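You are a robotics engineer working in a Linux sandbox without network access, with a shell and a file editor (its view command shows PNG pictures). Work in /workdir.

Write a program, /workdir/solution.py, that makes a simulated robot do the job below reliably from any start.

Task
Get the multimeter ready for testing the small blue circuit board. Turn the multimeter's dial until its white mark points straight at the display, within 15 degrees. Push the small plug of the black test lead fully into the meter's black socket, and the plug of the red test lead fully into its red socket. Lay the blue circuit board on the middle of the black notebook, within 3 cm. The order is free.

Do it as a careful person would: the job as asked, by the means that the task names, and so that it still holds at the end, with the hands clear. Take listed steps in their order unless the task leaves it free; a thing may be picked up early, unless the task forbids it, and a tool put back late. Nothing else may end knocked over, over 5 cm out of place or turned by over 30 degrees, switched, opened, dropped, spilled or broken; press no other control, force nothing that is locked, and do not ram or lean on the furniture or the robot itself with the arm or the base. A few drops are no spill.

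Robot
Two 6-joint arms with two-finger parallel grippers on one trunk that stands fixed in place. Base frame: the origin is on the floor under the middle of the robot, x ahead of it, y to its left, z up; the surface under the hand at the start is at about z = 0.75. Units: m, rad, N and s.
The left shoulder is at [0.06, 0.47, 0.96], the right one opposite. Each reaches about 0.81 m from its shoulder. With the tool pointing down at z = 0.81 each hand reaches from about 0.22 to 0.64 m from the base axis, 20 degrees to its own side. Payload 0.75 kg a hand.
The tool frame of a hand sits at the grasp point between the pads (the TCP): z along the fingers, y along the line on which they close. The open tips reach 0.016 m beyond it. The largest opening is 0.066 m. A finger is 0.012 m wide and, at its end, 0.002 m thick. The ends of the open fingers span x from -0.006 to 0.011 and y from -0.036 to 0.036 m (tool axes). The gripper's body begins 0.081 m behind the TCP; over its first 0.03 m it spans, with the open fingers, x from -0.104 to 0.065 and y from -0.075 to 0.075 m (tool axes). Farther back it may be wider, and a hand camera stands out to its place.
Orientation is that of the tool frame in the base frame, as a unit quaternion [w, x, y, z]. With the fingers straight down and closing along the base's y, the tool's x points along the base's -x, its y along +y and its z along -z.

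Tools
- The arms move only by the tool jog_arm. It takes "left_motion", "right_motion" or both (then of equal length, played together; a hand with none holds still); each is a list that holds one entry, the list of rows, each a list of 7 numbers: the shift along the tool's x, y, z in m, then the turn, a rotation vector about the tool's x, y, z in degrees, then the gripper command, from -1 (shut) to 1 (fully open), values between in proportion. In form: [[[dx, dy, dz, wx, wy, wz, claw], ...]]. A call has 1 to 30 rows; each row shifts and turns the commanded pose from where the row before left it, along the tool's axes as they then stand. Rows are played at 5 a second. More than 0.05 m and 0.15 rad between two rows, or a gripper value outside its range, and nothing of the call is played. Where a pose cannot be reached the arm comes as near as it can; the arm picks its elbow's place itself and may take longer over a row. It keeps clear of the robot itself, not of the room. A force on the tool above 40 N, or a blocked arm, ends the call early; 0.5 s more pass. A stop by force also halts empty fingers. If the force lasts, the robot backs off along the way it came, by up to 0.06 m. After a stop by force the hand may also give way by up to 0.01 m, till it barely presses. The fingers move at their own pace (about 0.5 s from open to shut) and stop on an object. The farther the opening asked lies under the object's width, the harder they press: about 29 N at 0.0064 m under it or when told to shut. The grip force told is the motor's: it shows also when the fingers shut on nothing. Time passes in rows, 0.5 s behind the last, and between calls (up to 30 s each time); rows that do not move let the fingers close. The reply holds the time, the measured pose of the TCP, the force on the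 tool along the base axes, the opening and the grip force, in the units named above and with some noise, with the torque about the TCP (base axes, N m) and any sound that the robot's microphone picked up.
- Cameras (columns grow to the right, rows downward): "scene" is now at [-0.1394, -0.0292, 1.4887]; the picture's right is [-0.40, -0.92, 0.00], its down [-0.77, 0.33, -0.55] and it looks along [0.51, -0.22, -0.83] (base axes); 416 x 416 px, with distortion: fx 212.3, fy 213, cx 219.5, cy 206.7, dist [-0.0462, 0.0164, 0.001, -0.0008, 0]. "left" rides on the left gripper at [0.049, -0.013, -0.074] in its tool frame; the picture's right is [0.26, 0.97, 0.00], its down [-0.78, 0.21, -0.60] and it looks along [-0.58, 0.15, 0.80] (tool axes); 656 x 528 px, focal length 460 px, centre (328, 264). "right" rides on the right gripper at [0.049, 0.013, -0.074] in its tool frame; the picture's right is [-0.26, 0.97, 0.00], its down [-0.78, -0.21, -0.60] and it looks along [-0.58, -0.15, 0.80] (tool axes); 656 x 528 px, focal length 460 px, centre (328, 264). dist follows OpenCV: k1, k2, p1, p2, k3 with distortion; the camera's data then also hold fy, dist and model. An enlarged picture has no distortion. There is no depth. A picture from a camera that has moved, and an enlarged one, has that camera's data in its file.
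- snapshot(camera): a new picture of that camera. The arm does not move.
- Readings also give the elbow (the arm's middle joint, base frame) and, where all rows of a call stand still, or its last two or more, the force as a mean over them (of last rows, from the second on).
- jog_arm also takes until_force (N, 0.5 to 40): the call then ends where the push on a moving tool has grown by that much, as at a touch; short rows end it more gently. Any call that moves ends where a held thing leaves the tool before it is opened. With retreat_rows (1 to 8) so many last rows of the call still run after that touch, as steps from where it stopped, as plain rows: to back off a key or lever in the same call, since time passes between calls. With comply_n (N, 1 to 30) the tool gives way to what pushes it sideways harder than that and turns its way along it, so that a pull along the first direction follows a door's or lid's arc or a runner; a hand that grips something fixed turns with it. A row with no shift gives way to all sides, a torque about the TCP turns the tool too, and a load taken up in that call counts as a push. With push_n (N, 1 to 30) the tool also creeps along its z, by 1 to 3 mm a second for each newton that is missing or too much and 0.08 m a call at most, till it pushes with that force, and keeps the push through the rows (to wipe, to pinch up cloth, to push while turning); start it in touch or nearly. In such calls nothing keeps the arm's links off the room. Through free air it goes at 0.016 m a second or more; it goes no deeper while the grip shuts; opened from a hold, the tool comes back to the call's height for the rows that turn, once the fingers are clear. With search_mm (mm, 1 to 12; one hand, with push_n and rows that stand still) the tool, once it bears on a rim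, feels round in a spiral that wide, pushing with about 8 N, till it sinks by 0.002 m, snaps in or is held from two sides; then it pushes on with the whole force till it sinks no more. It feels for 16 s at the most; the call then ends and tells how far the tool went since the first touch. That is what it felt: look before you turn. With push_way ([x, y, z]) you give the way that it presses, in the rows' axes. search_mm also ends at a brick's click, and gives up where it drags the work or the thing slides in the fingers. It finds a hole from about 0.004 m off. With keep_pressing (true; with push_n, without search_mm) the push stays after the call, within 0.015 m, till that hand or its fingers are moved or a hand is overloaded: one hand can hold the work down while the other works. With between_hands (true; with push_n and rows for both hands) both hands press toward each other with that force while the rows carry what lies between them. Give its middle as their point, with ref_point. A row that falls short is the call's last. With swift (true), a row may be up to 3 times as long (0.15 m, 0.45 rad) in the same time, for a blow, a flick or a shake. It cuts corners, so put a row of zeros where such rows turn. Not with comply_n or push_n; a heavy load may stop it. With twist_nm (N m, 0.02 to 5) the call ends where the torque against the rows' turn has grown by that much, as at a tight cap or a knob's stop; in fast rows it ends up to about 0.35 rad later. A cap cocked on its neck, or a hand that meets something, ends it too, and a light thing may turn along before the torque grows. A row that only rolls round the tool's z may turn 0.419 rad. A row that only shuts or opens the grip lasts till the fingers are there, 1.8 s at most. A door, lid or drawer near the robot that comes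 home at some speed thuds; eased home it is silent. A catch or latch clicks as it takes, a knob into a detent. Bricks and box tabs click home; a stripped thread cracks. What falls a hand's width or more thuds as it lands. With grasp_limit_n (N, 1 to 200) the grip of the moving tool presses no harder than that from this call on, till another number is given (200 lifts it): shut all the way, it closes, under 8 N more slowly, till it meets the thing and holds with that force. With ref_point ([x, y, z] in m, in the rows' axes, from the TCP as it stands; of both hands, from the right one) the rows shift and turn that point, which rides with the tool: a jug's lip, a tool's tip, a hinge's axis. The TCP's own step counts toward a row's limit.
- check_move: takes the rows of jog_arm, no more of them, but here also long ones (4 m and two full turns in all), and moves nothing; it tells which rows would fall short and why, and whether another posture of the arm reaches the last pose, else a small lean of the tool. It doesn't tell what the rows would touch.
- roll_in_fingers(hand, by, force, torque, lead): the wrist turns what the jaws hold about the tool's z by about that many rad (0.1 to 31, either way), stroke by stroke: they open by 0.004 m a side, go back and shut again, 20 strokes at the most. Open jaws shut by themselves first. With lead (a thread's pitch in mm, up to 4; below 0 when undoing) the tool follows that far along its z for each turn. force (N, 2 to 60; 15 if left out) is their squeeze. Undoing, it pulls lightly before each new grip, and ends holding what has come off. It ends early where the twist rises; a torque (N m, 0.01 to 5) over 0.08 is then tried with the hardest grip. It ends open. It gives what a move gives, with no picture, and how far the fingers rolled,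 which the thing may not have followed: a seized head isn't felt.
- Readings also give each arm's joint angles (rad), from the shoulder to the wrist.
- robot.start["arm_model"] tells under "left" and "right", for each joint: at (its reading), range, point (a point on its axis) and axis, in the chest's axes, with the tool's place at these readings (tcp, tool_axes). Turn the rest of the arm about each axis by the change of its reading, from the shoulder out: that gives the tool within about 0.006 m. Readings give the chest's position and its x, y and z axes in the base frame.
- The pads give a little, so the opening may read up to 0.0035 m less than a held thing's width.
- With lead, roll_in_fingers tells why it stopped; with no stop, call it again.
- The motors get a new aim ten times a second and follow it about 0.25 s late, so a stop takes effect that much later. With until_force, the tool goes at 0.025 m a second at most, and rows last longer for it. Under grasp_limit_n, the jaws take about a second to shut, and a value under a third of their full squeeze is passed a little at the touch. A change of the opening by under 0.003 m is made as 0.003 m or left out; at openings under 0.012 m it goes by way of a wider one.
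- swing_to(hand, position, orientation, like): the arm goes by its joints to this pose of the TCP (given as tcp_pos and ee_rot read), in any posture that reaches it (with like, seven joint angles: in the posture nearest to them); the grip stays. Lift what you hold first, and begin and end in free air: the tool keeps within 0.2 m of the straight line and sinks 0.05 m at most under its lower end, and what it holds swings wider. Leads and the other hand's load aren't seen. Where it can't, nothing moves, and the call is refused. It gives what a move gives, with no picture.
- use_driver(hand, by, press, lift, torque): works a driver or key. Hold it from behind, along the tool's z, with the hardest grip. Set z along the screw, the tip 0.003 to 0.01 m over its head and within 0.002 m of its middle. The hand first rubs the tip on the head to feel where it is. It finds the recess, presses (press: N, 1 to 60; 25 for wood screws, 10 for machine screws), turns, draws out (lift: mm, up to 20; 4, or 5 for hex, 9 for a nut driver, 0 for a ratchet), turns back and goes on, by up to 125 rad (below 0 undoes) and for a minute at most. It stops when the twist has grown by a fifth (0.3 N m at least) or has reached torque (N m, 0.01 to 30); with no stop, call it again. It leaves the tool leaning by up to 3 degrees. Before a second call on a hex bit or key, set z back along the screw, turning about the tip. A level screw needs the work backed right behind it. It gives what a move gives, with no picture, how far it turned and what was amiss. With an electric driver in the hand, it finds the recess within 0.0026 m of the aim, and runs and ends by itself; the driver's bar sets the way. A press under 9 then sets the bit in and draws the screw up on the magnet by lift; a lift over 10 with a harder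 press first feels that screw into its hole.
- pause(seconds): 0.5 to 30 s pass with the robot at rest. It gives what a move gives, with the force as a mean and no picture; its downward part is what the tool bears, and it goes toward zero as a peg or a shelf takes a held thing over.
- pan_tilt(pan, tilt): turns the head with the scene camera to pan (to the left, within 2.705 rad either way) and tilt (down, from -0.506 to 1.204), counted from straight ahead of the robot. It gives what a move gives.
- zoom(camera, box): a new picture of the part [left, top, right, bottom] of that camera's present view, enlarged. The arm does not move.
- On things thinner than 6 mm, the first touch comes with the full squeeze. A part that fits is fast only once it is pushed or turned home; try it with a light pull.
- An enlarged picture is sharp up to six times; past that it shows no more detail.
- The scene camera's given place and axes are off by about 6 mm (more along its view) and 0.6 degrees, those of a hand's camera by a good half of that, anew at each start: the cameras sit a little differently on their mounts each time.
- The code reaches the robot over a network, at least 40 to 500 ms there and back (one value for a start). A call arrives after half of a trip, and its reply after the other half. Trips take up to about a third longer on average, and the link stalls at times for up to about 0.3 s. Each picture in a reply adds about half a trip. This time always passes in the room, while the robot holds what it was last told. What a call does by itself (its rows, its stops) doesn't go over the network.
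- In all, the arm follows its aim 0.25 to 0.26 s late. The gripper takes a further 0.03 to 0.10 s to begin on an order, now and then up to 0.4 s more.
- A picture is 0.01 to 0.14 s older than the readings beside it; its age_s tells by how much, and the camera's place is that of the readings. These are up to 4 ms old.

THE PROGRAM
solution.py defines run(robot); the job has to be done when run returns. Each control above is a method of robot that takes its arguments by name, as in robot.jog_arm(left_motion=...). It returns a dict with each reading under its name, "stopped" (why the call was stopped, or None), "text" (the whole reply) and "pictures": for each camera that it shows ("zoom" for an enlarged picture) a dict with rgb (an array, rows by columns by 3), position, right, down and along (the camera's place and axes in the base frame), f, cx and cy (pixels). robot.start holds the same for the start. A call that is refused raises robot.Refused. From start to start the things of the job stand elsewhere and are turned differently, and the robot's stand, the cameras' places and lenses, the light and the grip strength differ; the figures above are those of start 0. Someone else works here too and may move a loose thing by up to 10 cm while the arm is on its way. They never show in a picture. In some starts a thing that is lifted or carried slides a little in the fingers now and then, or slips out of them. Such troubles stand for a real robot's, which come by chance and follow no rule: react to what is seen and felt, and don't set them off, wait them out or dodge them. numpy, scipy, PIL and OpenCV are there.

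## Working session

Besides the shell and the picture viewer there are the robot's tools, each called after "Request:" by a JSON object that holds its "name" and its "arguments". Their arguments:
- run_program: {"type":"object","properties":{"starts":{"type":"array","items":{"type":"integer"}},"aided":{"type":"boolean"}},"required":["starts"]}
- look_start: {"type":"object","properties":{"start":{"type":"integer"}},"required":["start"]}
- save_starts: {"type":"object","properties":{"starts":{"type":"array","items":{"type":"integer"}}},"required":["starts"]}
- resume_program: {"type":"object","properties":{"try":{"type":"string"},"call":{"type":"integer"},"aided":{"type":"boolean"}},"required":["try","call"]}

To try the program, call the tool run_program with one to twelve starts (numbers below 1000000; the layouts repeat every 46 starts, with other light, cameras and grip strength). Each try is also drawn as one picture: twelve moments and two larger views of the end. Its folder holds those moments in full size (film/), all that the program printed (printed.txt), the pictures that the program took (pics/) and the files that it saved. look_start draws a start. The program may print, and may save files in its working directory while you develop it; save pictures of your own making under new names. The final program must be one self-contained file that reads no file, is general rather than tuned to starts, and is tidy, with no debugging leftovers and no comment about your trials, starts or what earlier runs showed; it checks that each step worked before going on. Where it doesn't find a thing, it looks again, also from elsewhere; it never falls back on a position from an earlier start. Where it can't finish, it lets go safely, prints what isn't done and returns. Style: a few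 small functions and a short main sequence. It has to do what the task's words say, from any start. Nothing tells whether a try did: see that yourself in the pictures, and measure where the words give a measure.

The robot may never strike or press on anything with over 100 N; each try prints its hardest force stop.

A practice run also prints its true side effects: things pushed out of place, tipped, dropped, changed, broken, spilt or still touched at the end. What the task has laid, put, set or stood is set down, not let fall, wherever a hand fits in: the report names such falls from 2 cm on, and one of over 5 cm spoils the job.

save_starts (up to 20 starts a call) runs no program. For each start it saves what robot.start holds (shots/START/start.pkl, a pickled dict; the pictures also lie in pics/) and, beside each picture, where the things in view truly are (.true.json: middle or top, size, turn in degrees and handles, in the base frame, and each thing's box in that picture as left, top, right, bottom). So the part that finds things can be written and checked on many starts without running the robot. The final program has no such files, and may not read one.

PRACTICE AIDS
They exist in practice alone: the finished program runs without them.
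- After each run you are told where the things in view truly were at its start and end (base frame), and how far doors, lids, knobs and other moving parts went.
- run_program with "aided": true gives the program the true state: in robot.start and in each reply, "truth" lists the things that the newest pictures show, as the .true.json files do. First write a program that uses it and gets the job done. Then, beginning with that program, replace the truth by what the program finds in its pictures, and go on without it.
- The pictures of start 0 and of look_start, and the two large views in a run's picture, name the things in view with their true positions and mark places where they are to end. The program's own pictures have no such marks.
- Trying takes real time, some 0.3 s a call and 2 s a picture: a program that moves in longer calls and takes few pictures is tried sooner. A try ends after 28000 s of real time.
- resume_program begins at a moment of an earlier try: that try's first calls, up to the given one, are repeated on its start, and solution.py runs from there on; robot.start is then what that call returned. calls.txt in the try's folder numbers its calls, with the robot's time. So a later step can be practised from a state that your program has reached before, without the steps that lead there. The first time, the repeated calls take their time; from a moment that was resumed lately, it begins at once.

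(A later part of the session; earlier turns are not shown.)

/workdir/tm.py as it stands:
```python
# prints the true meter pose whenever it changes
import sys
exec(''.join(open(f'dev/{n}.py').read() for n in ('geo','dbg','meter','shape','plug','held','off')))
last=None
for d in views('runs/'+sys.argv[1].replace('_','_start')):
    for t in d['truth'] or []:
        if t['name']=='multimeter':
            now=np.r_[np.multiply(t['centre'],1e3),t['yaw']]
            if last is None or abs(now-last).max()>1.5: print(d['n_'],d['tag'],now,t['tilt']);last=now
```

```bash
cd /workdir; grep -v "nudge\|glide\|^keep\|offsets" runs/076_start151/log.txt | cut -c1-150 | sed -n '/PLAN board/,$p' | head -120; python3 tm.py 076_151 | head -20
```

```text
PLAN board right 0.044 0.044 [ 401.2 -127.6  767.5] yaw -92.0 z [ 0.009  0.259 -0.966] [609.2 -78.9 780.3] yaw -144.5 z [ 0.524  0.373 -0.766]
  travel right 0.81 [ 401.2 -127.6  797.5] yaw -92.0 z [ 0.009  0.259 -0.966]
see board 0.79 [ 401.3 -124.8  750. ] yaw 88.0 z [0. 0. 1.]
board shut None [ 401.6 -126.3  765.7] yaw -92.0 z [ 0.01   0.261 -0.965] [-3.8 -3.   4.6] [0.29, -0.35, -0.16] 0.031 33.0 []
  travel right 0.81 [609.2 -78.9 802.3] yaw -144.5 z [ 0.524  0.373 -0.766]
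STOP right [7.9 4.7 0.3] 0.089 stopped in row 10 (right hand): the held thing left the tool; the commanded pose is now the measured one
TROUBLE the right arm was stopped: stopped in row 10 (right hand): the held thing left the tool; the commanded pose is now the measured one 
  travel right 0.81 [ 250. -320. 1000.] yaw -135.0 z [ 0.  0. -1.]
meter 0.59 [405.3  -7.2 776. ] yaw 10.0 z [0. 0. 1.] [(array([0.45, 0.33]), array([0.9 , 0.58]))]
board 0.69 [ 499.5 -102.   750. ] yaw 100.0 z [0. 0. 1.]
notebook 0.91 [613. -72. 750.] yaw 12.0 z [0. 0. 1.]
  travel right 0.81 [469.4 -91.8 826.6] yaw 111.7 z [ 0.324  0.271 -0.906]
see board 0.69 [506.5 -98.5 750. ] yaw 100.0 z [0. 0. 1.]
PLAN leads 5 0.044 False 0.027
PLAN board right 0.054 0.045 [505.1 -98.7 767.5] yaw -170.0 z [ 0.255  0.045 -0.966] [606.4 -78.2 780.3] yaw -144.4 z [ 0.522  0.375 -0.766]
  travel right 0.81 [505.1 -98.7 797.5] yaw -170.0 z [ 0.255  0.045 -0.966]
see board 0.66 [507.2 -97.8 750. ] yaw 100.0 z [0. 0. 1.]
board shut None [506.7 -98.2 765.3] yaw -169.2 z [ 0.258  0.047 -0.965] [ 0.  -1.3  5.2] [-0.05, 0.13, 0.03] 0.0409 33.4 []
  travel right 0.81 [606.4 -78.2 802.3] yaw -144.4 z [ 0.522  0.375 -0.766]
board laid None [607.5 -77.8 781.4] yaw -144.4 z [ 0.525  0.377 -0.763] [-20.8 -13.5   8.1] [0.13, -0.01, -0.03] 0.0409 33.3 []
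  travel right 0.81 [ 250. -320. 1000.] yaw -135.0 z [ 0.  0. -1.]
board 0.68 [624.  -79.5 750. ] yaw 130.0 z [0. 0. 1.]
notebook 0.87 [613. -72. 750.] yaw 12.0 z [0. 0. 1.]
guess 0.81 [327.3 119.3 750. ] yaw 20.0 z [0. 0. 1.]
  travel left 0.81 [369.2 -11.5 861.1] yaw -125.9 z [ 0.248 -0.342 -0.906]
sight 54 [414.1 -21.7 782.3] yaw 9.9 z [-0.035  0.007  0.999]
  travel left 0.81 [429.8  22.4 860.2] yaw 16.2 z [ 0.102 -0.141 -0.985]
sight 50 [413.6  -3.1 773.2] yaw 11.7 z [-0.    -0.007  1.   ]
  travel left 0.81 [381.8  11.8 863.5] yaw 125.9 z [-0.051  0.071 -0.996]
sight 50 [394.8  -9.3 775.6] yaw 9.6 z [0.033 0.015 0.999]
  travel left 0.81 [358.5  44.1 837.1] yaw 125.9 z [ 0.248 -0.342 -0.906]
sight 46 [397.4   2.6 772.2] yaw 13.9 z [0.021 0.01  1.   ]
mount left [-4.   3.3 -1.5] [0.87 0.87 0.87 0.87 0.87]
  travel left 0.81 [329.  124.1 815.2] yaw 72.2 z [-0.053  0.069 -0.996]
see plug red 1.53 [329.6 116.7 752.1] yaw 15.5 z [ 0.009 -0.008  1.   ] 1
  travel left 0.81 [ 250.  320. 1000.] yaw 135.0 z [ 0. -0. -1.]
guess 0.56 [ 326.4 -227.3  750. ] yaw -100.0 z [0. 0. 1.]
  travel right 0.81 [ 327.  -231.8  815.8] yaw -82.6 z [-0.064 -0.059 -0.996]
see plug black 0.4 [ 336.  -223.1  750. ] yaw 82.5 z [ 0.032 -0.049  0.998] 2
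see plug black 0.47 [ 345.3 -228.3  755.3] yaw 89.4 z [-0.771  0.059  0.634] -50
see plug black 0.38 [ 346.2 -221.5  753.8] yaw 94.3 z [-0.995 -0.078 -0.059] -93
see plug black 0.53 [ 333.6 -225.9  760.3] yaw -90.9 z [ 0.831 -0.047 -0.555] -124
guess 0.53 [415.    4.4 750. ] yaw -80.0 z [0. 0. 1.]
guess 0.5 [ 325.7 -163.3  750. ] yaw 100.0 z [0. 0. 1.]
  travel right 0.81 [ 326.8 -167.7  815.8] yaw -75.8 z [-0.057 -0.066 -0.996]
see plug black 0.48 [ 341.1 -167.   750.2] yaw 92.8 z [-0.069 -0.273  0.959] -5
see plug black 0.57 [ 340.6 -170.2  750.6] yaw 90.1 z [-0.021  0.223  0.975] -1
see plug black 0.38 [ 329.8 -187.7  754.9] yaw -89.4 z [0.958 0.002 0.286] -73
see plug black 0.38 [ 334.6 -187.5  763.8] yaw -90.6 z [ 0.512 -0.002 -0.859] -149
  travel right 0.81 [ 250. -320. 1000.] yaw -135.0 z [ 0.  0. -1.]
  travel left 0.81 [205.9  19.2 903.6] yaw 166.7 z [-0.032  0.081 -0.996]
guess 0.51 [218.4 -62.1 750. ] yaw 20.0 z [0. 0. 1.]
  travel left 0.81 [ 250.  320. 1000.] yaw 135.0 z [ 0. -0. -1.]
  travel right 0.81 [193.7 -83.  901.9] yaw -111.2 z [-0.032 -0.081 -0.996]
see plug black 1.29 [223.  -61.4 751.6] yaw 22.9 z [0.019 0.012 1.   ] 0
see plug black 0.81 [223.  -61.4 751.4] yaw -55.8 z [0.021 0.013 1.   ] -1
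see plug black 0.64 [231.8 -67.6 757.1] yaw 24.7 z [-0.447  0.878 -0.175] -100
see plug black 0.81 [231.6 -62.6 763.5] yaw 25.4 z [-0.402  0.405 -0.821] -147
  travel right 0.81 [213.  -44.7 904.1] yaw -111.8 z [-0.127 -0.318 -0.94 ]
see plug black 1.31 [223.1 -60.4 751.8] yaw 22.5 z [0.027 0.003 1.   ] 0
PLAN black 1.04 right flip 0 tilt -10 swing -60
  travel right 0.81 [235.8 -58.  805.6] yaw -156.9 z [-0.205 -0.025 -0.978]
see plug black 1.28 [223.8 -61.3 750.8] yaw 22.7 z [0.024 0.005 1.   ] 0
see plug black 1.34 [223.5 -61.8 750.9] yaw 22.7 z [0.023 0.003 1.   ] 0
plug shut None [229.8 -59.3 772.8] yaw -156.6 z [-0.2   -0.024 -0.98 ] [4.1 5.  7. ] [-0.25, 0.23, 0.02] 0.0077 33.1 []
see held 1.5 [-1.6 -0.3  0.3 -3.1 -0.5  1.1] 0.0077
  travel right 0.81 [409.8 -74.8 826.7] yaw 41.7 z [ 0.138  0.123 -0.983]
see held 1.29 [-0.2  0.7  0.3  0.2  1.4 -2. ] 0.0077
sight 32 [411.7  -5.  776.4] yaw 12.4 z [-0.001  0.008  1.   ]
see held 1.34 [-0.1  0.1  0.2  0.4  0.2 -1.4] 0.0077
glimpse 22 19 [-0.2  0.1 -0.7  0.2 -0.2 -0.1]
  over [ 0.6 -0.6 11.6 -0.1 -0.4  0.3]
see held 1.16 [-0.2 -0.  -0.   0.2  0.8 -1.3] 0.0077
glimpse 18 16 [-1.1 -0.3 -0.1  0.1 -0.  -0.3]
  over [-2.6 -0.4  4.6 -0.2  0.7  0.3]
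  press 6 [ 0.6 -0.1  2.5] [6.1 5.1 9.6] False
HEARD ['heard: snap']
  press 10 [-0.2 -1.5  1.3] [-3.4 -1.8 12. ] True
PUSH right 0.063 10 True
  eased [-0.7 -1.8  1.3] [-5.5 -6.4  5.4]
  pulled [-1.1 -1.9  0.2] [ 4.4  5.9 -9.5] True
  travel right 0.84 [393.4 -37.5 847.4] yaw 123.2 z [ 0.263  0.33  -0.906]
sight 38 [407.7  -8.5 776. ] yaw 11.5 z [-0.003  0.004  1.   ]
SEATED black 1.75 [-0.  -0.1  0.4  0.4  0.4 -2.1]
  travel right 0.81 [ 250. -320. 1000.] yaw -135.0 z [ 0.  0. -1.]
  travel left 0.81 [334.7 102.7 813.7] yaw 127.3 z [-0.207  0.272 -0.94 ]
see plug red 1.68 [328.7 115.1 751.6] yaw 15.1 z [-0.02  -0.034  0.999] 2
PLAN red 0.74 left flip 180 tilt 32 swing 15
  travel left 0.81 [350.2 120.7 801.6] yaw 15.1 z [-0.489 -0.132 -0.862]
see plug red 2.14 [333.5 116.  750.7] yaw 15.7 z [-0.002 -0.012  1.   ] 1
see plug red 2.39 [333.3 115.9 750.2] yaw 15.6 z [ 0.003 -0.012  1.   ] 1
plug shut None [339.  117.6 771.5] yaw 15.5 z [-0.516 -0.142 -0.844] [0.6 1.7 5.1] [0.04, -0.19, 0.01] 0.0072 33.2 []
see held 2.03 [-1.4  0.3  0.5  0.5 -0.3 -0.2] 0.0072
  travel left 0.84 [409.9 -16.9 825.8] yaw 116.4 z [ 0.243 -0.486 -0.839]
see held 2.0 [ 0.  -0.   0.   0.3  0.  -0.4] 0.0072
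sight 23 [404.1 -12.3 774.3] yaw 10.3 z [0.013 0.003 1.   ]
see held 1.08 [-5.1 -0.2 -0.7  0.1  0.5  0.6] 0.0054
glimpse 23 31 [ 0.4  0.4  0.3 -0.  -0.2  0.2]
  over [-4.6 -1.5  7.6  0.2  0.1 -0. ]
STOPOVER
  travel left 0.84 [316.3  30.9 791.9] yaw 60.0 z [-0.266 -0.461 -0.847]
plug stood None [315.4  31.4 771.1] yaw 59.9 z [-0.271 -0.46  -0.845] [-5.3  6.9  7.3] [0.15, 0.37, -0.32] 0.0054 32.9 []
SWEEP -1 2.2
  travel left 0.84 [436.1 -37.6 820. ] yaw 100.7 z [ 0.054 -0.339 -0.939]
glimpse 25 29 [-0.  -0.6  0.5  0.  -0.   0.1]
  travel left 0.84 [311.1  28.7 814.6] yaw 175.8 z [-0.044  0.075 -0.996]
see plug red 1.6 [306.6  18.1 751.5] yaw 61.0 z [-0.027  0.002  1.   ] -1
PLAN red 0.75 left flip 180 tilt 32 swing 15
  travel left 0.81 [317.6  38.3 801.2] yaw 61.0 z [-0.252 -0.455 -0.854]
see plug red 2.18 [310.4  23.3 750.2] yaw 61.0 z [-0.029 -0.008  1.   ] -1
see plug red 2.22 [310.5  23.1 749.9] yaw 61.2 z [-0.027 -0.009  1.   ] -1
plug shut None [312.8  27.2 771.9] yaw 61.0 z [-0.246 -0.453 -0.857] [-5.4  5.4  5.1] [0.09, 0.05, -0.1] 0.0074 32.6 []
see held 1.97 [-1.4  0.1  0.2 -0.4  0.4 -0.2] 0.0074
  travel left 0.81 [407.1 -21.8 825.3] yaw 116.0 z [ 0.22  -0.476 -0.851]
see held 2.05 [-0.1  0.  -0.1 -0.1 -0.  -0.7] 0.0074
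sight 8 [383.6  -4.9 775.6] yaw -0.9 z [ 0.023 -0.011  1.   ]
TROUBLE the multimeter is not where it was seen 
  travel left 0.81 [312.7  27.8 786.7] yaw 61.3 z [-0.245 -0.45  -0.858]
  travel left 0.81 [ 250.  320. 1000.] yaw 135.0 z [ 0. -0. -1.]
meter 0.54 [382.  -3. 776.] yaw 0.0 z [0. 0. 1.] [(array([0.44, 0.33]), array([0.89, 0.58]))]
2 sight [416.  -2. 763.  12.] 0
8 sight [414.  -6. 763.  11.] 0
40 sight [411.  -9. 763.  10.] 0
54 swept [391.  -2. 763.  -1.] 0
```

```bash
cd /workdir && ls dev && wc -l dev/*.py && cat dev/lead.py
```

```text
arm.py
arm0.py
arm1.py
arm2.py
base.py
bench.py
board.py
dbg.py
dial.py
e10.py
e11.py
e12.py
e13.py
e14.py
e15.py
e16.py
e17.py
e18.py
e19.py
e2.py
e20.py
e21.py
e22.py
e23.py
e24.py
e25.py
e26.py
e27.py
e3.py
e4.py
e5.py
e6.py
e7.py
e8.py
e9.py
faces.pkl
geo.py
held.py
kin.py
lead.py
main.py
meanface.pkl
meter.py
off.py
plug.py
plug0.py
shape.py
xlib.py
   331 dev/arm.py
    93 dev/arm0.py
   163 dev/arm1.py
   199 dev/arm2.py
    34 dev/base.py
   193 dev/bench.py
   190 dev/board.py
    16 dev/dbg.py
    44 dev/dial.py
    22 dev/e10.py
    15 dev/e11.py
    43 dev/e12.py
    16 dev/e13.py
     6 dev/e14.py
     9 dev/e15.py
    15 dev/e16.py
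    17 dev/e17.py
    25 dev/e18.py
    30 dev/e19.py
    28 dev/e2.py
    16 dev/e20.py
    25 dev/e21.py
     8 dev/e22.py
    31 dev/e23.py
    29 dev/e24.py
    21 dev/e25.py
    23 dev/e26.py
    22 dev/e27.py
    24 dev/e3.py
    32 dev/e4.py
    83 dev/e5.py
    31 dev/e6.py
    25 dev/e7.py
    15 dev/e8.py
    23 dev/e9.py
   151 dev/geo.py
    89 dev/held.py
    23 dev/kin.py
   453 dev/lead.py
    41 dev/main.py
   149 dev/meter.py
    20 dev/off.py
    64 dev/plug.py
    46 dev/plug0.py
    98 dev/shape.py
    34 dev/xlib.py
  3065 total


AWAY = {"red": 90, "black": -90}  # the heading on the meter that leads away from the other socket
MEETING = DESK + 0.065  # the height at which one hand passes a plug to the other


def as_gripped(plug):
    """The pose in which the plug is held once the fingers have shut: upright, or leaning off the robot's
    plate where that is near; flat on its side if it lay; as it is if the other hand holds it."""
    roll, pivot = roll_of(plug), frame(7 * MM * UP)
    if plug[2, 3] > MEETING - 0.015:
        return plug
    if lies(plug):
        neck = [*apply(plug, NECK)[:2], apply(plug, PLUG[0])[:, 2].min() + 4.5 * MM]
        return level(neck, heading(plug)) @ turn("x", 90 * np.sign(roll)) @ frame(-NECK)
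    lean = np.interp(plug[0, 3] - PLATE_EDGE, [0.02, 0.06], [20, 0]) * plug[1, 0]
    return raised(plug @ pivot @ turn("x", lean - roll) @ inverse(pivot), -4 * MM * abs(plug[2, 1]))


def opening_for(plug):
    return 16 * MM if lies(plug) or plug[2, 3] > COVER else 24 * MM


def body_hold(flip, tilt):
    """The tool's pose in a plug's frame with the fingertips on its body."""
    return frame(6.5 * MM * UP) @ downward(flip, tilt) @ frame(-TIP)


def holds(plug):
    """Costs and tool poses in the plug's frame for taking it across its lead: by its body, or where
    it lies by its sleeve, which leaves the body free for the other hand."""
    for flip, tilt in product((180, 0), (12, 22, 2, -10, 32, -22)):
        if lies(plug):
            yield 0, frame(NECK + [0.014, 0, 0]) @ turn("x", -roll_of(plug)) @ pinch(-4.5 * MM * UP, flip, tilt)
        else:
            yield abs(tilt - 12) / 40 + flip / 900, body_hold(flip, tilt)


def plug_grips(bench, plug):
    """Costs, arms and those holds on a plug for which there is room."""
    for arm, (cost, grip) in product(bench.arms, holds(plug)):
        pose = plug @ grip
        room = gap(apply(pose, finger_edges(opening_for(plug))), bench.blocks[1:])
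        if room > (2 - bench.tries) * MM and all(arm.reaches(backed(pose, way), bench.blocks) for way in (0, 0.033)):
            yield cost + max(1 - room / 0.01, 0) + arm.strain(pose), arm, grip


def carry_cost(bench, arm, plug, place, grip):
    """The cost of taking a plug to a place: least where its lead runs back the way it came."""
    pose = place @ grip
    if not (arm.reaches(pose, bench.blocks) and arm.reaches(raised(pose, 0.025), bench.blocks)):
        return np.inf
    change = np.degrees(arm.joints_for(pose) - arm.solve(plug @ grip)) * arm.sense
    turned = change[0] - change[5] + wrap(heading(place) - heading(plug) - change[0] + change[5])
    trail = apply(inverse(plug), place[:3, 3]) - [0.06, 0, 0]
    return ((turned - np.degrees(np.arctan2(-trail[1], -trail[0]))) / 120) ** 2 + 2 * arm.strain(pose)


def room_beside(other, pose):
    """How near the fingers at a pose come to a seated plug, both in the meter's frame."""
    tips = apply(pose, np.vstack([finger_edges(width) for width in (8 * MM, 14 * MM)]))
    spine = apply(other, np.linspace([0, 0, 0], [18 * MM, 0, 0], 7))
    return norm((tips[tips[:, 2] < 17 * MM, None] - spine)[..., :2]).min(initial=1) - 4.5 * MM


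def seats(bench, arm, colour, plug, grip):
    """Costs and places in the meter's frame for taking the plug to its socket with this grip."""
    for swing in range(-90, 91, 15):
        place = level(SOCKETS[colour], AWAY[colour] + swing)
        room = min([room_beside(other, place @ grip) for other in bench.seated.values()], default=1)
        if room > 0:
            patches = bench.in_sight(arm, bench.meter @ raised(place, 8 * MM) @ grip)
            cost = (swing / 150) ** 2 + max(1 - room / (4 * MM), 0) + max(1 - patches / 20, 0)
            yield cost + carry_cost(bench, arm, plug, bench.meter @ place, grip), place


def plug_plans(bench, colour, plug):
    """Costs, arms, grips and places for taking a standing plug to its socket."""
    return [(cost + onward, arm, grip, place) for cost, arm, grip in plug_grips(bench, plug)
            for onward, place in seats(bench, arm, colour, plug, grip)]


def stopovers(bench, arm, colour, plug, grip):
    """Costs and poses on the bare desk where the plug can be stood and gripped anew."""
    target = (apply(bench.meter, SOCKETS[colour]) + [0.3, 0, DESK]) / 2
    for place in sorted(bench.free_places(0.02), key=lambda place: norm(place - target))[:56:7]:
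        cost, yaw = min((carry_cost(bench, arm, plug, level(place, yaw), grip), yaw) for yaw in range(0, 360, 30))
        if cost < np.inf:
            stood = level(place, yaw)
            yield 2 * cost + least(plug_plans(bench, colour, stood)) + 3 * norm(place - target), stood


def meetings(bench, giver, colour, lying, hold):
    """Costs, poses in the air and holds with which the other hand can take the plug by its body."""
    taker, side = bench.other(giver), np.sign(roll_of(lying))
    places = grid((0.3, 0.36, 2), (-0.06, 0.06, 3), (MEETING, MEETING, 1))
    for place, yaw, grip in product(places, range(0, 360, 30), (body_hold(0, 22), body_hold(0, 34))):
        plug = level(place, yaw) @ turn("x", 40 * side)
        room = norm(apply(hold, finger_edges(7 * MM))[:, None] - apply(grip, finger_edges(16 * MM))).min()
        if room > 3 * MM and plug[1, 2] * np.sign(taker.shoulder[1]) > 0.3 and giver.reaches(plug @ hold, bench.blocks):
            ways = [level(place, yaw + more) @ turn("x", 40 * side) @ grip for more in (-8, 8)]
            if all(taker.reaches(pose, bench.blocks) for pose in [backed(plug @ grip, 0.1), *ways]):
                cost = carry_cost(bench, giver, lying, plug, hold) + taker.strain(plug @ grip) - abs(plug[1, 2])
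                yield cost + max(2 - room / (3 * MM), 0) + least(seats(bench, taker, colour, plug, grip)), plug, grip


def see_plug(arm, colour, guesses, reach):
    """The pose of a plug that is like one of the guesses, and its score. The guesses come in groups;
    the next one is tried where something like a plug shows, but not quite."""
    middle = apply(guesses[0][0], NECK)
    view = arm.look(middle, norm(apply(arm.pose, arm.lens.pose[:3, 3]) - middle) / (0.03 + 1.5 * reach))
    found = []
    for group in guesses:
        score, plug = search_plug(view, colour, group, reach, arm.fingers)
        found.append((score - 0.25 * (abs(roll_of(plug)) > 20), plug))
        trace("see plug", colour, round(score, 2), show(plug), round(roll_of(plug)))
        if score > 1.3:
            break
    score, plug = max(found, key=lambda entry: entry[0])
    keep("plug", view, P=plug, tool=arm.pose, width=arm.width, colour=colour)
    return score, plug


def see_held(arm, held, parts=PLUG + [PIN]):
    """The plug's pose in the fingers, from the last one."""
    arm.expect(4.5 * MM, 11 * MM, "the plug")
    view = arm.look(apply(arm.pose, TIP), 2.6)
    near = [arm.fingers[int(arm.lens.pose[1, 3] > 0)]]
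    fits, guess = [], arm.pose @ held
    for slid in np.array([0, 1.5, -1.5, 4, -4]) * MM:
        score, plug = fit_plug(view, guess @ frame(slid * UP), parts, near, [0.0015, 0.0007, 0.002, 0.02, 0.1, 0.1])
        fits.append((score - 50 * norm(plug[:3, 3] - guess[:3, 3]), plug))
        if len(fits) >= 3 and max(fit[0] for fit in fits) > 1.1:
            break
    score, plug = max(fits, key=lambda fit: fit[0])
    trace("see held", round(score, 2), np.round(step_to(arm.pose @ held, plug) * [1e3, 1e3, 1e3, 57, 57, 57], 1), arm.width)
    keep("held", view, P=plug, tool=arm.pose, width=arm.width, guess=arm.pose @ held)
    held = inverse(arm.pose) @ plug
    axis, side = held[:3, 2] * [1, 0, 1] / norm(held[::2, 2]), [0, np.sign(held[1, 1]), 0]
    return frame(held[:3, 3], np.column_stack([np.cross(side, axis), side, axis]))


def plug_guesses(bench, colour):
    """Where the plug has been, whatever is like it and could be gripped, and the multimeter's face."""
    yield from reversed(bench.haunts[colour])
    for view, hiders in bench.views():
        for score, guess in sorted(plug_likenesses(view, colour, hiders), key=lambda entry: -entry[0])[:3]:
            trace("guess", round(score, 2), show(guess))
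            grips = (grip for turned in yawed(60, 180) for grip in plug_grips(bench, guess @ turned))
            if score > 0.6 - 0.06 * bench.tries and any(grips):
                yield guess[:3, 3]
        if bench.haunts[colour]:
            yield from apply(bench.meter, grid((0.012, -0.012, 2), (-0.036, 0.044, 3), (0, 0, 1)))


def find_plug(bench, colour):
    """Looks from near by at wherever the plug may be, till it sees it standing, leaning or lying."""
    tried = [np.zeros(3)]
    for guess in plug_guesses(bench, colour):
        new = norm(tried - guess).min() > 0.012
        if new and any(arm.viewpoints(guess, bench.blocks, 0.15, 22) for arm in bench.arms):
            tried.append(guess)
            arm = bench.face(guess, 0.15, 22)
            if guess[2] > COVER:
                bench.see_meter(arm)
            score, plug = see_plug(arm, colour, stances(guess), 0.035 if bench.tries else 0.025)
            if score > max(0.85 - 0.06 * bench.tries, 0.66) and gap(apply(plug, NECK), bench.blocks[1:4]) > 0:
                bench.haunts[colour].append(np.r_[plug[:2, 3], guess[2]])
                return plug
    raise Trouble(f"the {colour} plug was not found")


def see_again(arm, colour, plug, reach):
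    """The pose of a plug that is about where it was thought to be."""
    neck = frame(apply(plug, NECK))
    guesses = [neck @ turn("z", yaw) @ inverse(neck) @ plug for yaw in range(-28, 29, 8) if abs(yaw) < 13 + 500 * reach]
    score, seen = see_plug(arm, colour, [guesses], reach)
    if score < 0.6 or lies(seen) != lies(plug):
        raise Trouble(f"the {colour} plug is not where it was seen")
    return seen


def grip_plug(bench, arm, colour, plug, grip):
    """Shuts the fingers on the plug; gives its pose in them."""
    arm.travel(backed(as_gripped(plug) @ grip, 0.033), bench.blocks)
    arm.grip(opening_for(plug))
    for height, reach in [(0.013, 0.02), (0, 0.004)]:
        plug = see_again(arm, colour, plug, reach)
        arm.settle(backed(as_gripped(plug) @ grip, height), 1.4 * MM)
    held = inverse(arm.pose) @ as_gripped(plug)
    held[1, 3] = -held[1, 2] * NECK[2]
    arm.grip(0)
    tell(arm, "plug shut")
    arm.expect(4.5 * MM, 11 * MM, "the plug")
    return held


def stand_plug(bench, arm, place, held):
    """Sets the held plug down at a place and lets go."""
    arm.travel(raised(place, 0.02) @ inverse(held), bench.blocks, 0.7)
    arm.settle(raised(place, 0.006) @ inverse(held), 2 * MM)
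    arm.glide(raised(place, -MM) @ inverse(held))
    tell(arm, "plug stood")
    keep("stood", arm.look(apply(arm.pose, TIP), 2))
    arm.release(16 * MM)
    keep("stood", arm.look())


def push_home(arm, base, socket, most):
    """Presses the held plug down, ever harder and against its drift, till it snaps in or is felt to miss."""
    rest, start, offs = np.array([arm.aim] * 2), arm.q, []
    for force in range(6, most + 1, 4):
        drift = np.sum(np.subtract(offs, offs[:1]).reshape(-1, 3), 0) * [1, 1, 0]
        pressed = arm.snapped or arm.press(base, -force * UP - 1500 * drift, rest)
        offs.append(apply(arm.pose, base) - socket)
        trace("  press", force, np.round(offs[-1] * 1e3, 1), arm.force, arm.snapped)
        beside = len(offs) > 1 and offs[0][2] < 0 and norm(offs[0][:2]) > 1.5 * MM
        if arm.snapped or not pressed or beside or offs[-1][2] < -3 * MM or norm(offs[-1][:2]) > 5 * MM:
            break
    trace("PUSH", arm.name, round(arm.slack(arm.pose), 3), force, arm.snapped)
    arm.play(rest + arm.snapped * (arm.q - start))
    trace("  eased", np.round((apply(arm.pose, base) - socket) * 1e3, 1), arm.force)


def draws_socket(bench, arm, colour):
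    """Pulls the held plug up a little and tells whether its socket is seen to come along."""
    bench.glimpse_meter(arm)
    carried = inverse(arm.pose) @ bench.meter
    arm.glide(raised(arm.pose, 11 * MM))
    meter, agree = bench.pattern.track(arm.look(), arm.pose @ carried, STEADY)
    trace("LIFTS", agree, np.round(apply(meter - arm.pose @ carried, SOCKETS[colour]) * 1e3, 1))
    return agree >= 5 and norm(apply(meter, SOCKETS[colour]) - apply(arm.pose @ carried, SOCKETS[colour])) < 3 * MM


def sits_fast(bench, arm, colour):
    """Tries the held plug with a light pull, at which one that has pinched a lead pops out again."""
    home = arm.pose
    if arm.snapped:
        arm.glide(raised(home, 5 * MM))
    else:
        arm.snapped = draws_socket(bench, arm, colour)
    trace("  pulled", np.round((arm.pose - home)[:3, 3] * 1e3, 1), arm.force, arm.snapped)
    if arm.snapped:
        arm.glide(raised(home, MM))
    return arm.snapped


def lookouts(bench, arm, pose):
    """Costs and poses near a given one, and turned like it, from which the multimeter shows well."""
    for shift in grid((-0.045, 0.045, 7), (-0.045, 0.045, 7), (0, 0, 1)):
        if arm.reaches(frame(shift) @ pose, bench.blocks, 0.006):
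            yield 4 * norm(shift) + max(1 - bench.in_sight(arm, frame(shift) @ pose) / 32, 0), frame(shift) @ pose


def over(bench, place, held, height):
    """The tool's pose with the held plug at a height over its place on the multimeter."""
    return bench.meter @ raised(place, height) @ inverse(held)


def may_push(bench, arm, place, held):
    """Whether the plug still sits well in the fingers, and the hand has room to push it in."""
    tip = apply(inverse(held), TIP)
    sits = abs(tip[0]) < 5 * MM and 3 * MM < tip[2] < 12 * MM
    return sits and arm.reaches(over(bench, place, held, 0), bench.blocks, 0.004)


def line_up(bench, arm, place, held):
    """Lowers the held plug toward its socket, looking at both on the way. Gives its pose in the fingers."""
    lookout, = cheapest(lookouts(bench, arm, over(bench, place, held, 0.028)), "the socket is out of reach")
    arm.travel(lookout, bench.blocks, 0.7)
    held = see_held(arm, held)
    bench.see_meter(arm)
    arm.glide(over(bench, place, held, 0.024))
    for height, parts in [(11 * MM, PLUG + [PIN]), (6 * MM, PLUG)]:
        arm.settle(over(bench, place, held, height), 1.5 * MM, held[:3, 3])
        held = see_held(arm, held, parts)
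        bench.glimpse_meter(arm)
        trace("  over", np.round(step_to(bench.meter @ place, arm.pose @ held) * [1e3, 1e3, 1e3, 57, 57, 57], 1))
        note("over", place=place, meter=bench.meter, plug=arm.pose @ held)
        if arm.snapped or not may_push(bench, arm, place, held):
            break
    return held


def push_in(bench, arm, place, held, most):
    """Lowers the lined-up plug onto its socket and pushes it with up to so many N."""
    base = held[:3, 3]
    arm.settle(over(bench, place, held, 3.5 * MM), 0.5 * MM, base)
    arm.nudge(base, apply(bench.meter @ place, MM * UP))
    push_home(arm, base, (bench.meter @ place)[:3, 3], most)


def sweep_socket(bench, arm, colour):
    """Strokes the shut fingers across a socket, now one way and now the other, to push a lead off it."""
    side = 1 if bench.tries % 2 else -1
    start, stroke = SOCKETS[colour] - [0.012 * side, 0, MM], [0.028 * side, 0.005 * np.sign(AWAY[colour]), -0.6 * MM]
    options = []
    for yaw, tilt in product((90, -90, 65, -65, 115, -115), (0, 10, 20)):
        pose = bench.meter @ frame(start) @ downward(yaw, tilt) @ frame(-TIP)
        if arm.reaches(pose, bench.blocks) and arm.reaches(raised(pose, 0.03), bench.blocks):
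            options.append((abs(abs(yaw) - 90) / 25 + tilt / 20 + 2 * arm.strain(pose), inverse(bench.meter) @ pose))
    place, = cheapest(options, "the socket is out of reach")
    trace("SWEEP", side, round(least(options), 2))
    arm.travel(bench.meter @ raised(place, 0.03), bench.blocks)
    bench.glimpse_meter(arm)
    arm.grip(0)
    arm.settle(bench.meter @ place, 0.7 * MM)
    keep("swept", arm.look(apply(arm.pose, TIP), 2))
    arm.nudge(TIP, apply(arm.pose, TIP) + levelled(bench.meter)[:3, :3] @ stroke)
    keep("swept", arm.look(apply(arm.pose, TIP), 2))
    arm.rise(0.025)
    arm.grip(OPENING)
    keep("swept", arm.look())


def next_seat(bench, arm, colour, held, tried=()):
    """The best place for the held plug in its socket, turned unlike those tried so that its lead lies
    otherwise; None where the socket is out of reach with this grip."""
    options = [(cost + sum(max(2 - abs(wrap(heading(place) - heading(old))) / 15, 0) for old in tried), place)
               for cost, place in seats(bench, arm, colour, arm.pose @ held, inverse(held))]
    trace("SEATS", [(round(c, 1), round(wrap(heading(p) - AWAY[colour]))) for c, p in options])
    return min(options + [(10, None)], key=lambda option: option[0])[1]


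def seat_plug(bench, arm, colour, place, held):
    """Pushes the held plug into its socket, in several tries. Gives its last pose in the fingers."""
    tried = []
    while place is not None and len(tried) < 3:
        held = line_up(bench, arm, place, held)
        if not arm.snapped:
            if not may_push(bench, arm, place, held):
                break
            push_in(bench, arm, place, held, 46 if len(tried) == 2 else 34)
        if sits_fast(bench, arm, colour):
            bench.seated[colour] = place
            break
        held = see_held(arm, held)
        tried.append(place)
        place = next_seat(bench, arm, colour, held, tried)
    return held


def plug_is_in(bench, colour):
    """Whether the plug is seen to stand in its socket as it was pushed in."""
    for choice in range(3):
        arm = bench.face(apply(bench.meter, [0, -0.02, 0]), 0.16, 22, choice=choice)
        bench.see_meter(arm)
        place = bench.meter @ bench.seated[colour]
        view = arm.look(apply(place, [0, 0, 8 * MM]), 3.5)
        score, _ = fit_plug(view, place, PLUG, arm.fingers, [0.0001, 0.0001, 0.0002, 0.005, 0.005, 0.1])
        plug = _  # dbg
        trace("SEATED", colour, round(score, 2), np.round(step_to(place, plug) * [1e3, 1e3, 1e3, 57, 57, 57], 1))
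        keep("seated", view, P=plug, tool=arm.pose, width=arm.width)
        if score > 0.8:
            return True
    return False


def precedence(bench, colour):
    """Least for the plug to be taken first: one near its socket, where the other lead would come to lie
    on it, or near the desk's edge, where the other lead could sweep it off."""
    plug = find_plug(bench, colour)[:3, 3]
    return norm(plug - apply(bench.meter, SOCKETS[colour])) - 4 * max(PLATE_EDGE + 0.06 - plug[0], 0)


def press_again(bench, colour, plug):
    """Grips a plug that stands in its socket and presses it home. Gives the arm and its pose in the fingers."""
    arm, grip = cheapest(plug_grips(bench, plug), f"the {colour} plug is out of reach")
    trace("PLAN again", colour)
    bench.take(arm)
    held = grip_plug(bench, arm, colour, plug, grip)
    push_home(arm, held[:3, 3], apply(arm.pose, held[:3, 3]) - 2 * MM * UP, 42)
    if sits_fast(bench, arm, colour):
        bench.seated[colour] = level(SOCKETS[colour], heading(inverse(bench.meter) @ plug))
    return arm, held


def pick_up(bench, arm, colour, plug, grip):
    """Grips the plug and lifts it; gives its pose in the fingers."""
    bench.take(arm)
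    held = grip_plug(bench, arm, colour, plug, grip)
    bench.haunts[colour].append(bench.ground(apply(arm.pose, TIP)))
    arm.rise(0.025)
    return held


def hand_over(bench, colour, lying):
    """One hand lifts a lying plug by its sleeve, the other takes it by its body. Gives that arm and
    the plug's pose in its fingers."""
    options = [(cost + onward, giver, hold, plug, grip) for cost, giver, hold in plug_grips(bench, as_gripped(lying))
               for onward, plug, grip in meetings(bench, giver, colour, as_gripped(lying), hold)]
    giver, hold, plug, grip = cheapest(options, f"the {colour} plug lies out of reach")
    taker = leaver = bench.other(giver)
    trace("PLAN hand", colour, giver.name, round(least(options), 2), "flip", round(heading(hold)), show(plug))
    bench.take(taker)
    held = pick_up(bench, giver, colour, lying, hold)
    bench.haunts[colour].append(bench.ground(plug[:3, 3]))
    giver.travel(plug @ inverse(held), bench.blocks, 0.7)
    giver.expect(4.5 * MM, 11 * MM, "the plug")
    taker.travel(backed(plug @ grip, 0.1), bench.blocks)
    try:
        held = inverse(giver.pose) @ see_again(taker, colour, giver.pose @ held, 0.035)
        with suppress(Trouble):
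            giver.glide(levelled(plug) @ inverse(levelled(giver.pose @ held)) @ giver.pose)
        held, leaver = grip_plug(bench, taker, colour, giver.pose @ held, grip), giver
        taker.gripped_at = level(bench.ground(plug[:3, 3]), heading(plug)) @ inverse(held)
    finally:
        leaver.grip(12 * MM)
        leaver.glide(backed(leaver.pose, 0.08))
        bench.park(leaver)
    return taker, held


def take_plug(bench, colour, seen):
    """Gets the plug into a hand. Gives the arm, the plug's pose in its fingers, and its place in the
    socket, or None where that is out of reach with this grip."""
    in_socket = norm((seen[:3, 3] - apply(bench.meter, SOCKETS[colour])) * [1, 1, 0.2]) < 2.5 * MM
    if in_socket or lies(seen):
        arm, held = (press_again if in_socket else hand_over)(bench, colour, seen)
        return arm, held, next_seat(bench, arm, colour, held)
    plans = [plan for plan in plug_plans(bench, colour, as_gripped(seen)) if plan[0] < 3 + bench.tries]
    grips = [(*grip, None) for grip in plug_grips(bench, as_gripped(seen))]
    arm, grip, place = cheapest(plans or grips, f"the {colour} plug is out of reach")
    trace("PLAN", colour, round(min(p[0] for p in plans or grips), 2), arm.name, "flip", round(heading(grip) + 180) % 360, "tilt", round(-np.degrees(np.arcsin(grip[2, 0]))), "swing", None if place is None else round(wrap(heading(place) - AWAY[colour])))
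    return arm, pick_up(bench, arm, colour, seen, grip), place


def carry_plug(bench, colour, seen):
    """Takes the plug to its socket, or else stands it at a better place."""
    arm, held, place = take_plug(bench, colour, seen)
    try:
        if colour not in bench.seated:
            held = seat_plug(bench, arm, colour, place, see_held(arm, held))
        if colour in bench.seated:
            arm.release(14 * MM)
        else:
            places = stopovers(bench, arm, colour, arm.gripped_at @ held, inverse(held))
            trace("STOPOVER")
            stand_plug(bench, arm, *cheapest(places, "there is no room for a plug"), held)
    finally:
        bench.haunts[colour].append(bench.ground(apply(arm.pose, TIP)))
    if place is not None and colour not in bench.seated:
        sweep_socket(bench, arm, colour)


def plug_in(bench, colour):
    """True where the plug is seen home in its socket; else does the next thing to get it there."""
    if colour in bench.seated and plug_is_in(bench, colour):
        return True
    plug = find_plug(bench, colour)
    bench.seated.pop(colour, None)
    carry_plug(bench, colour, plug)
    return False
```

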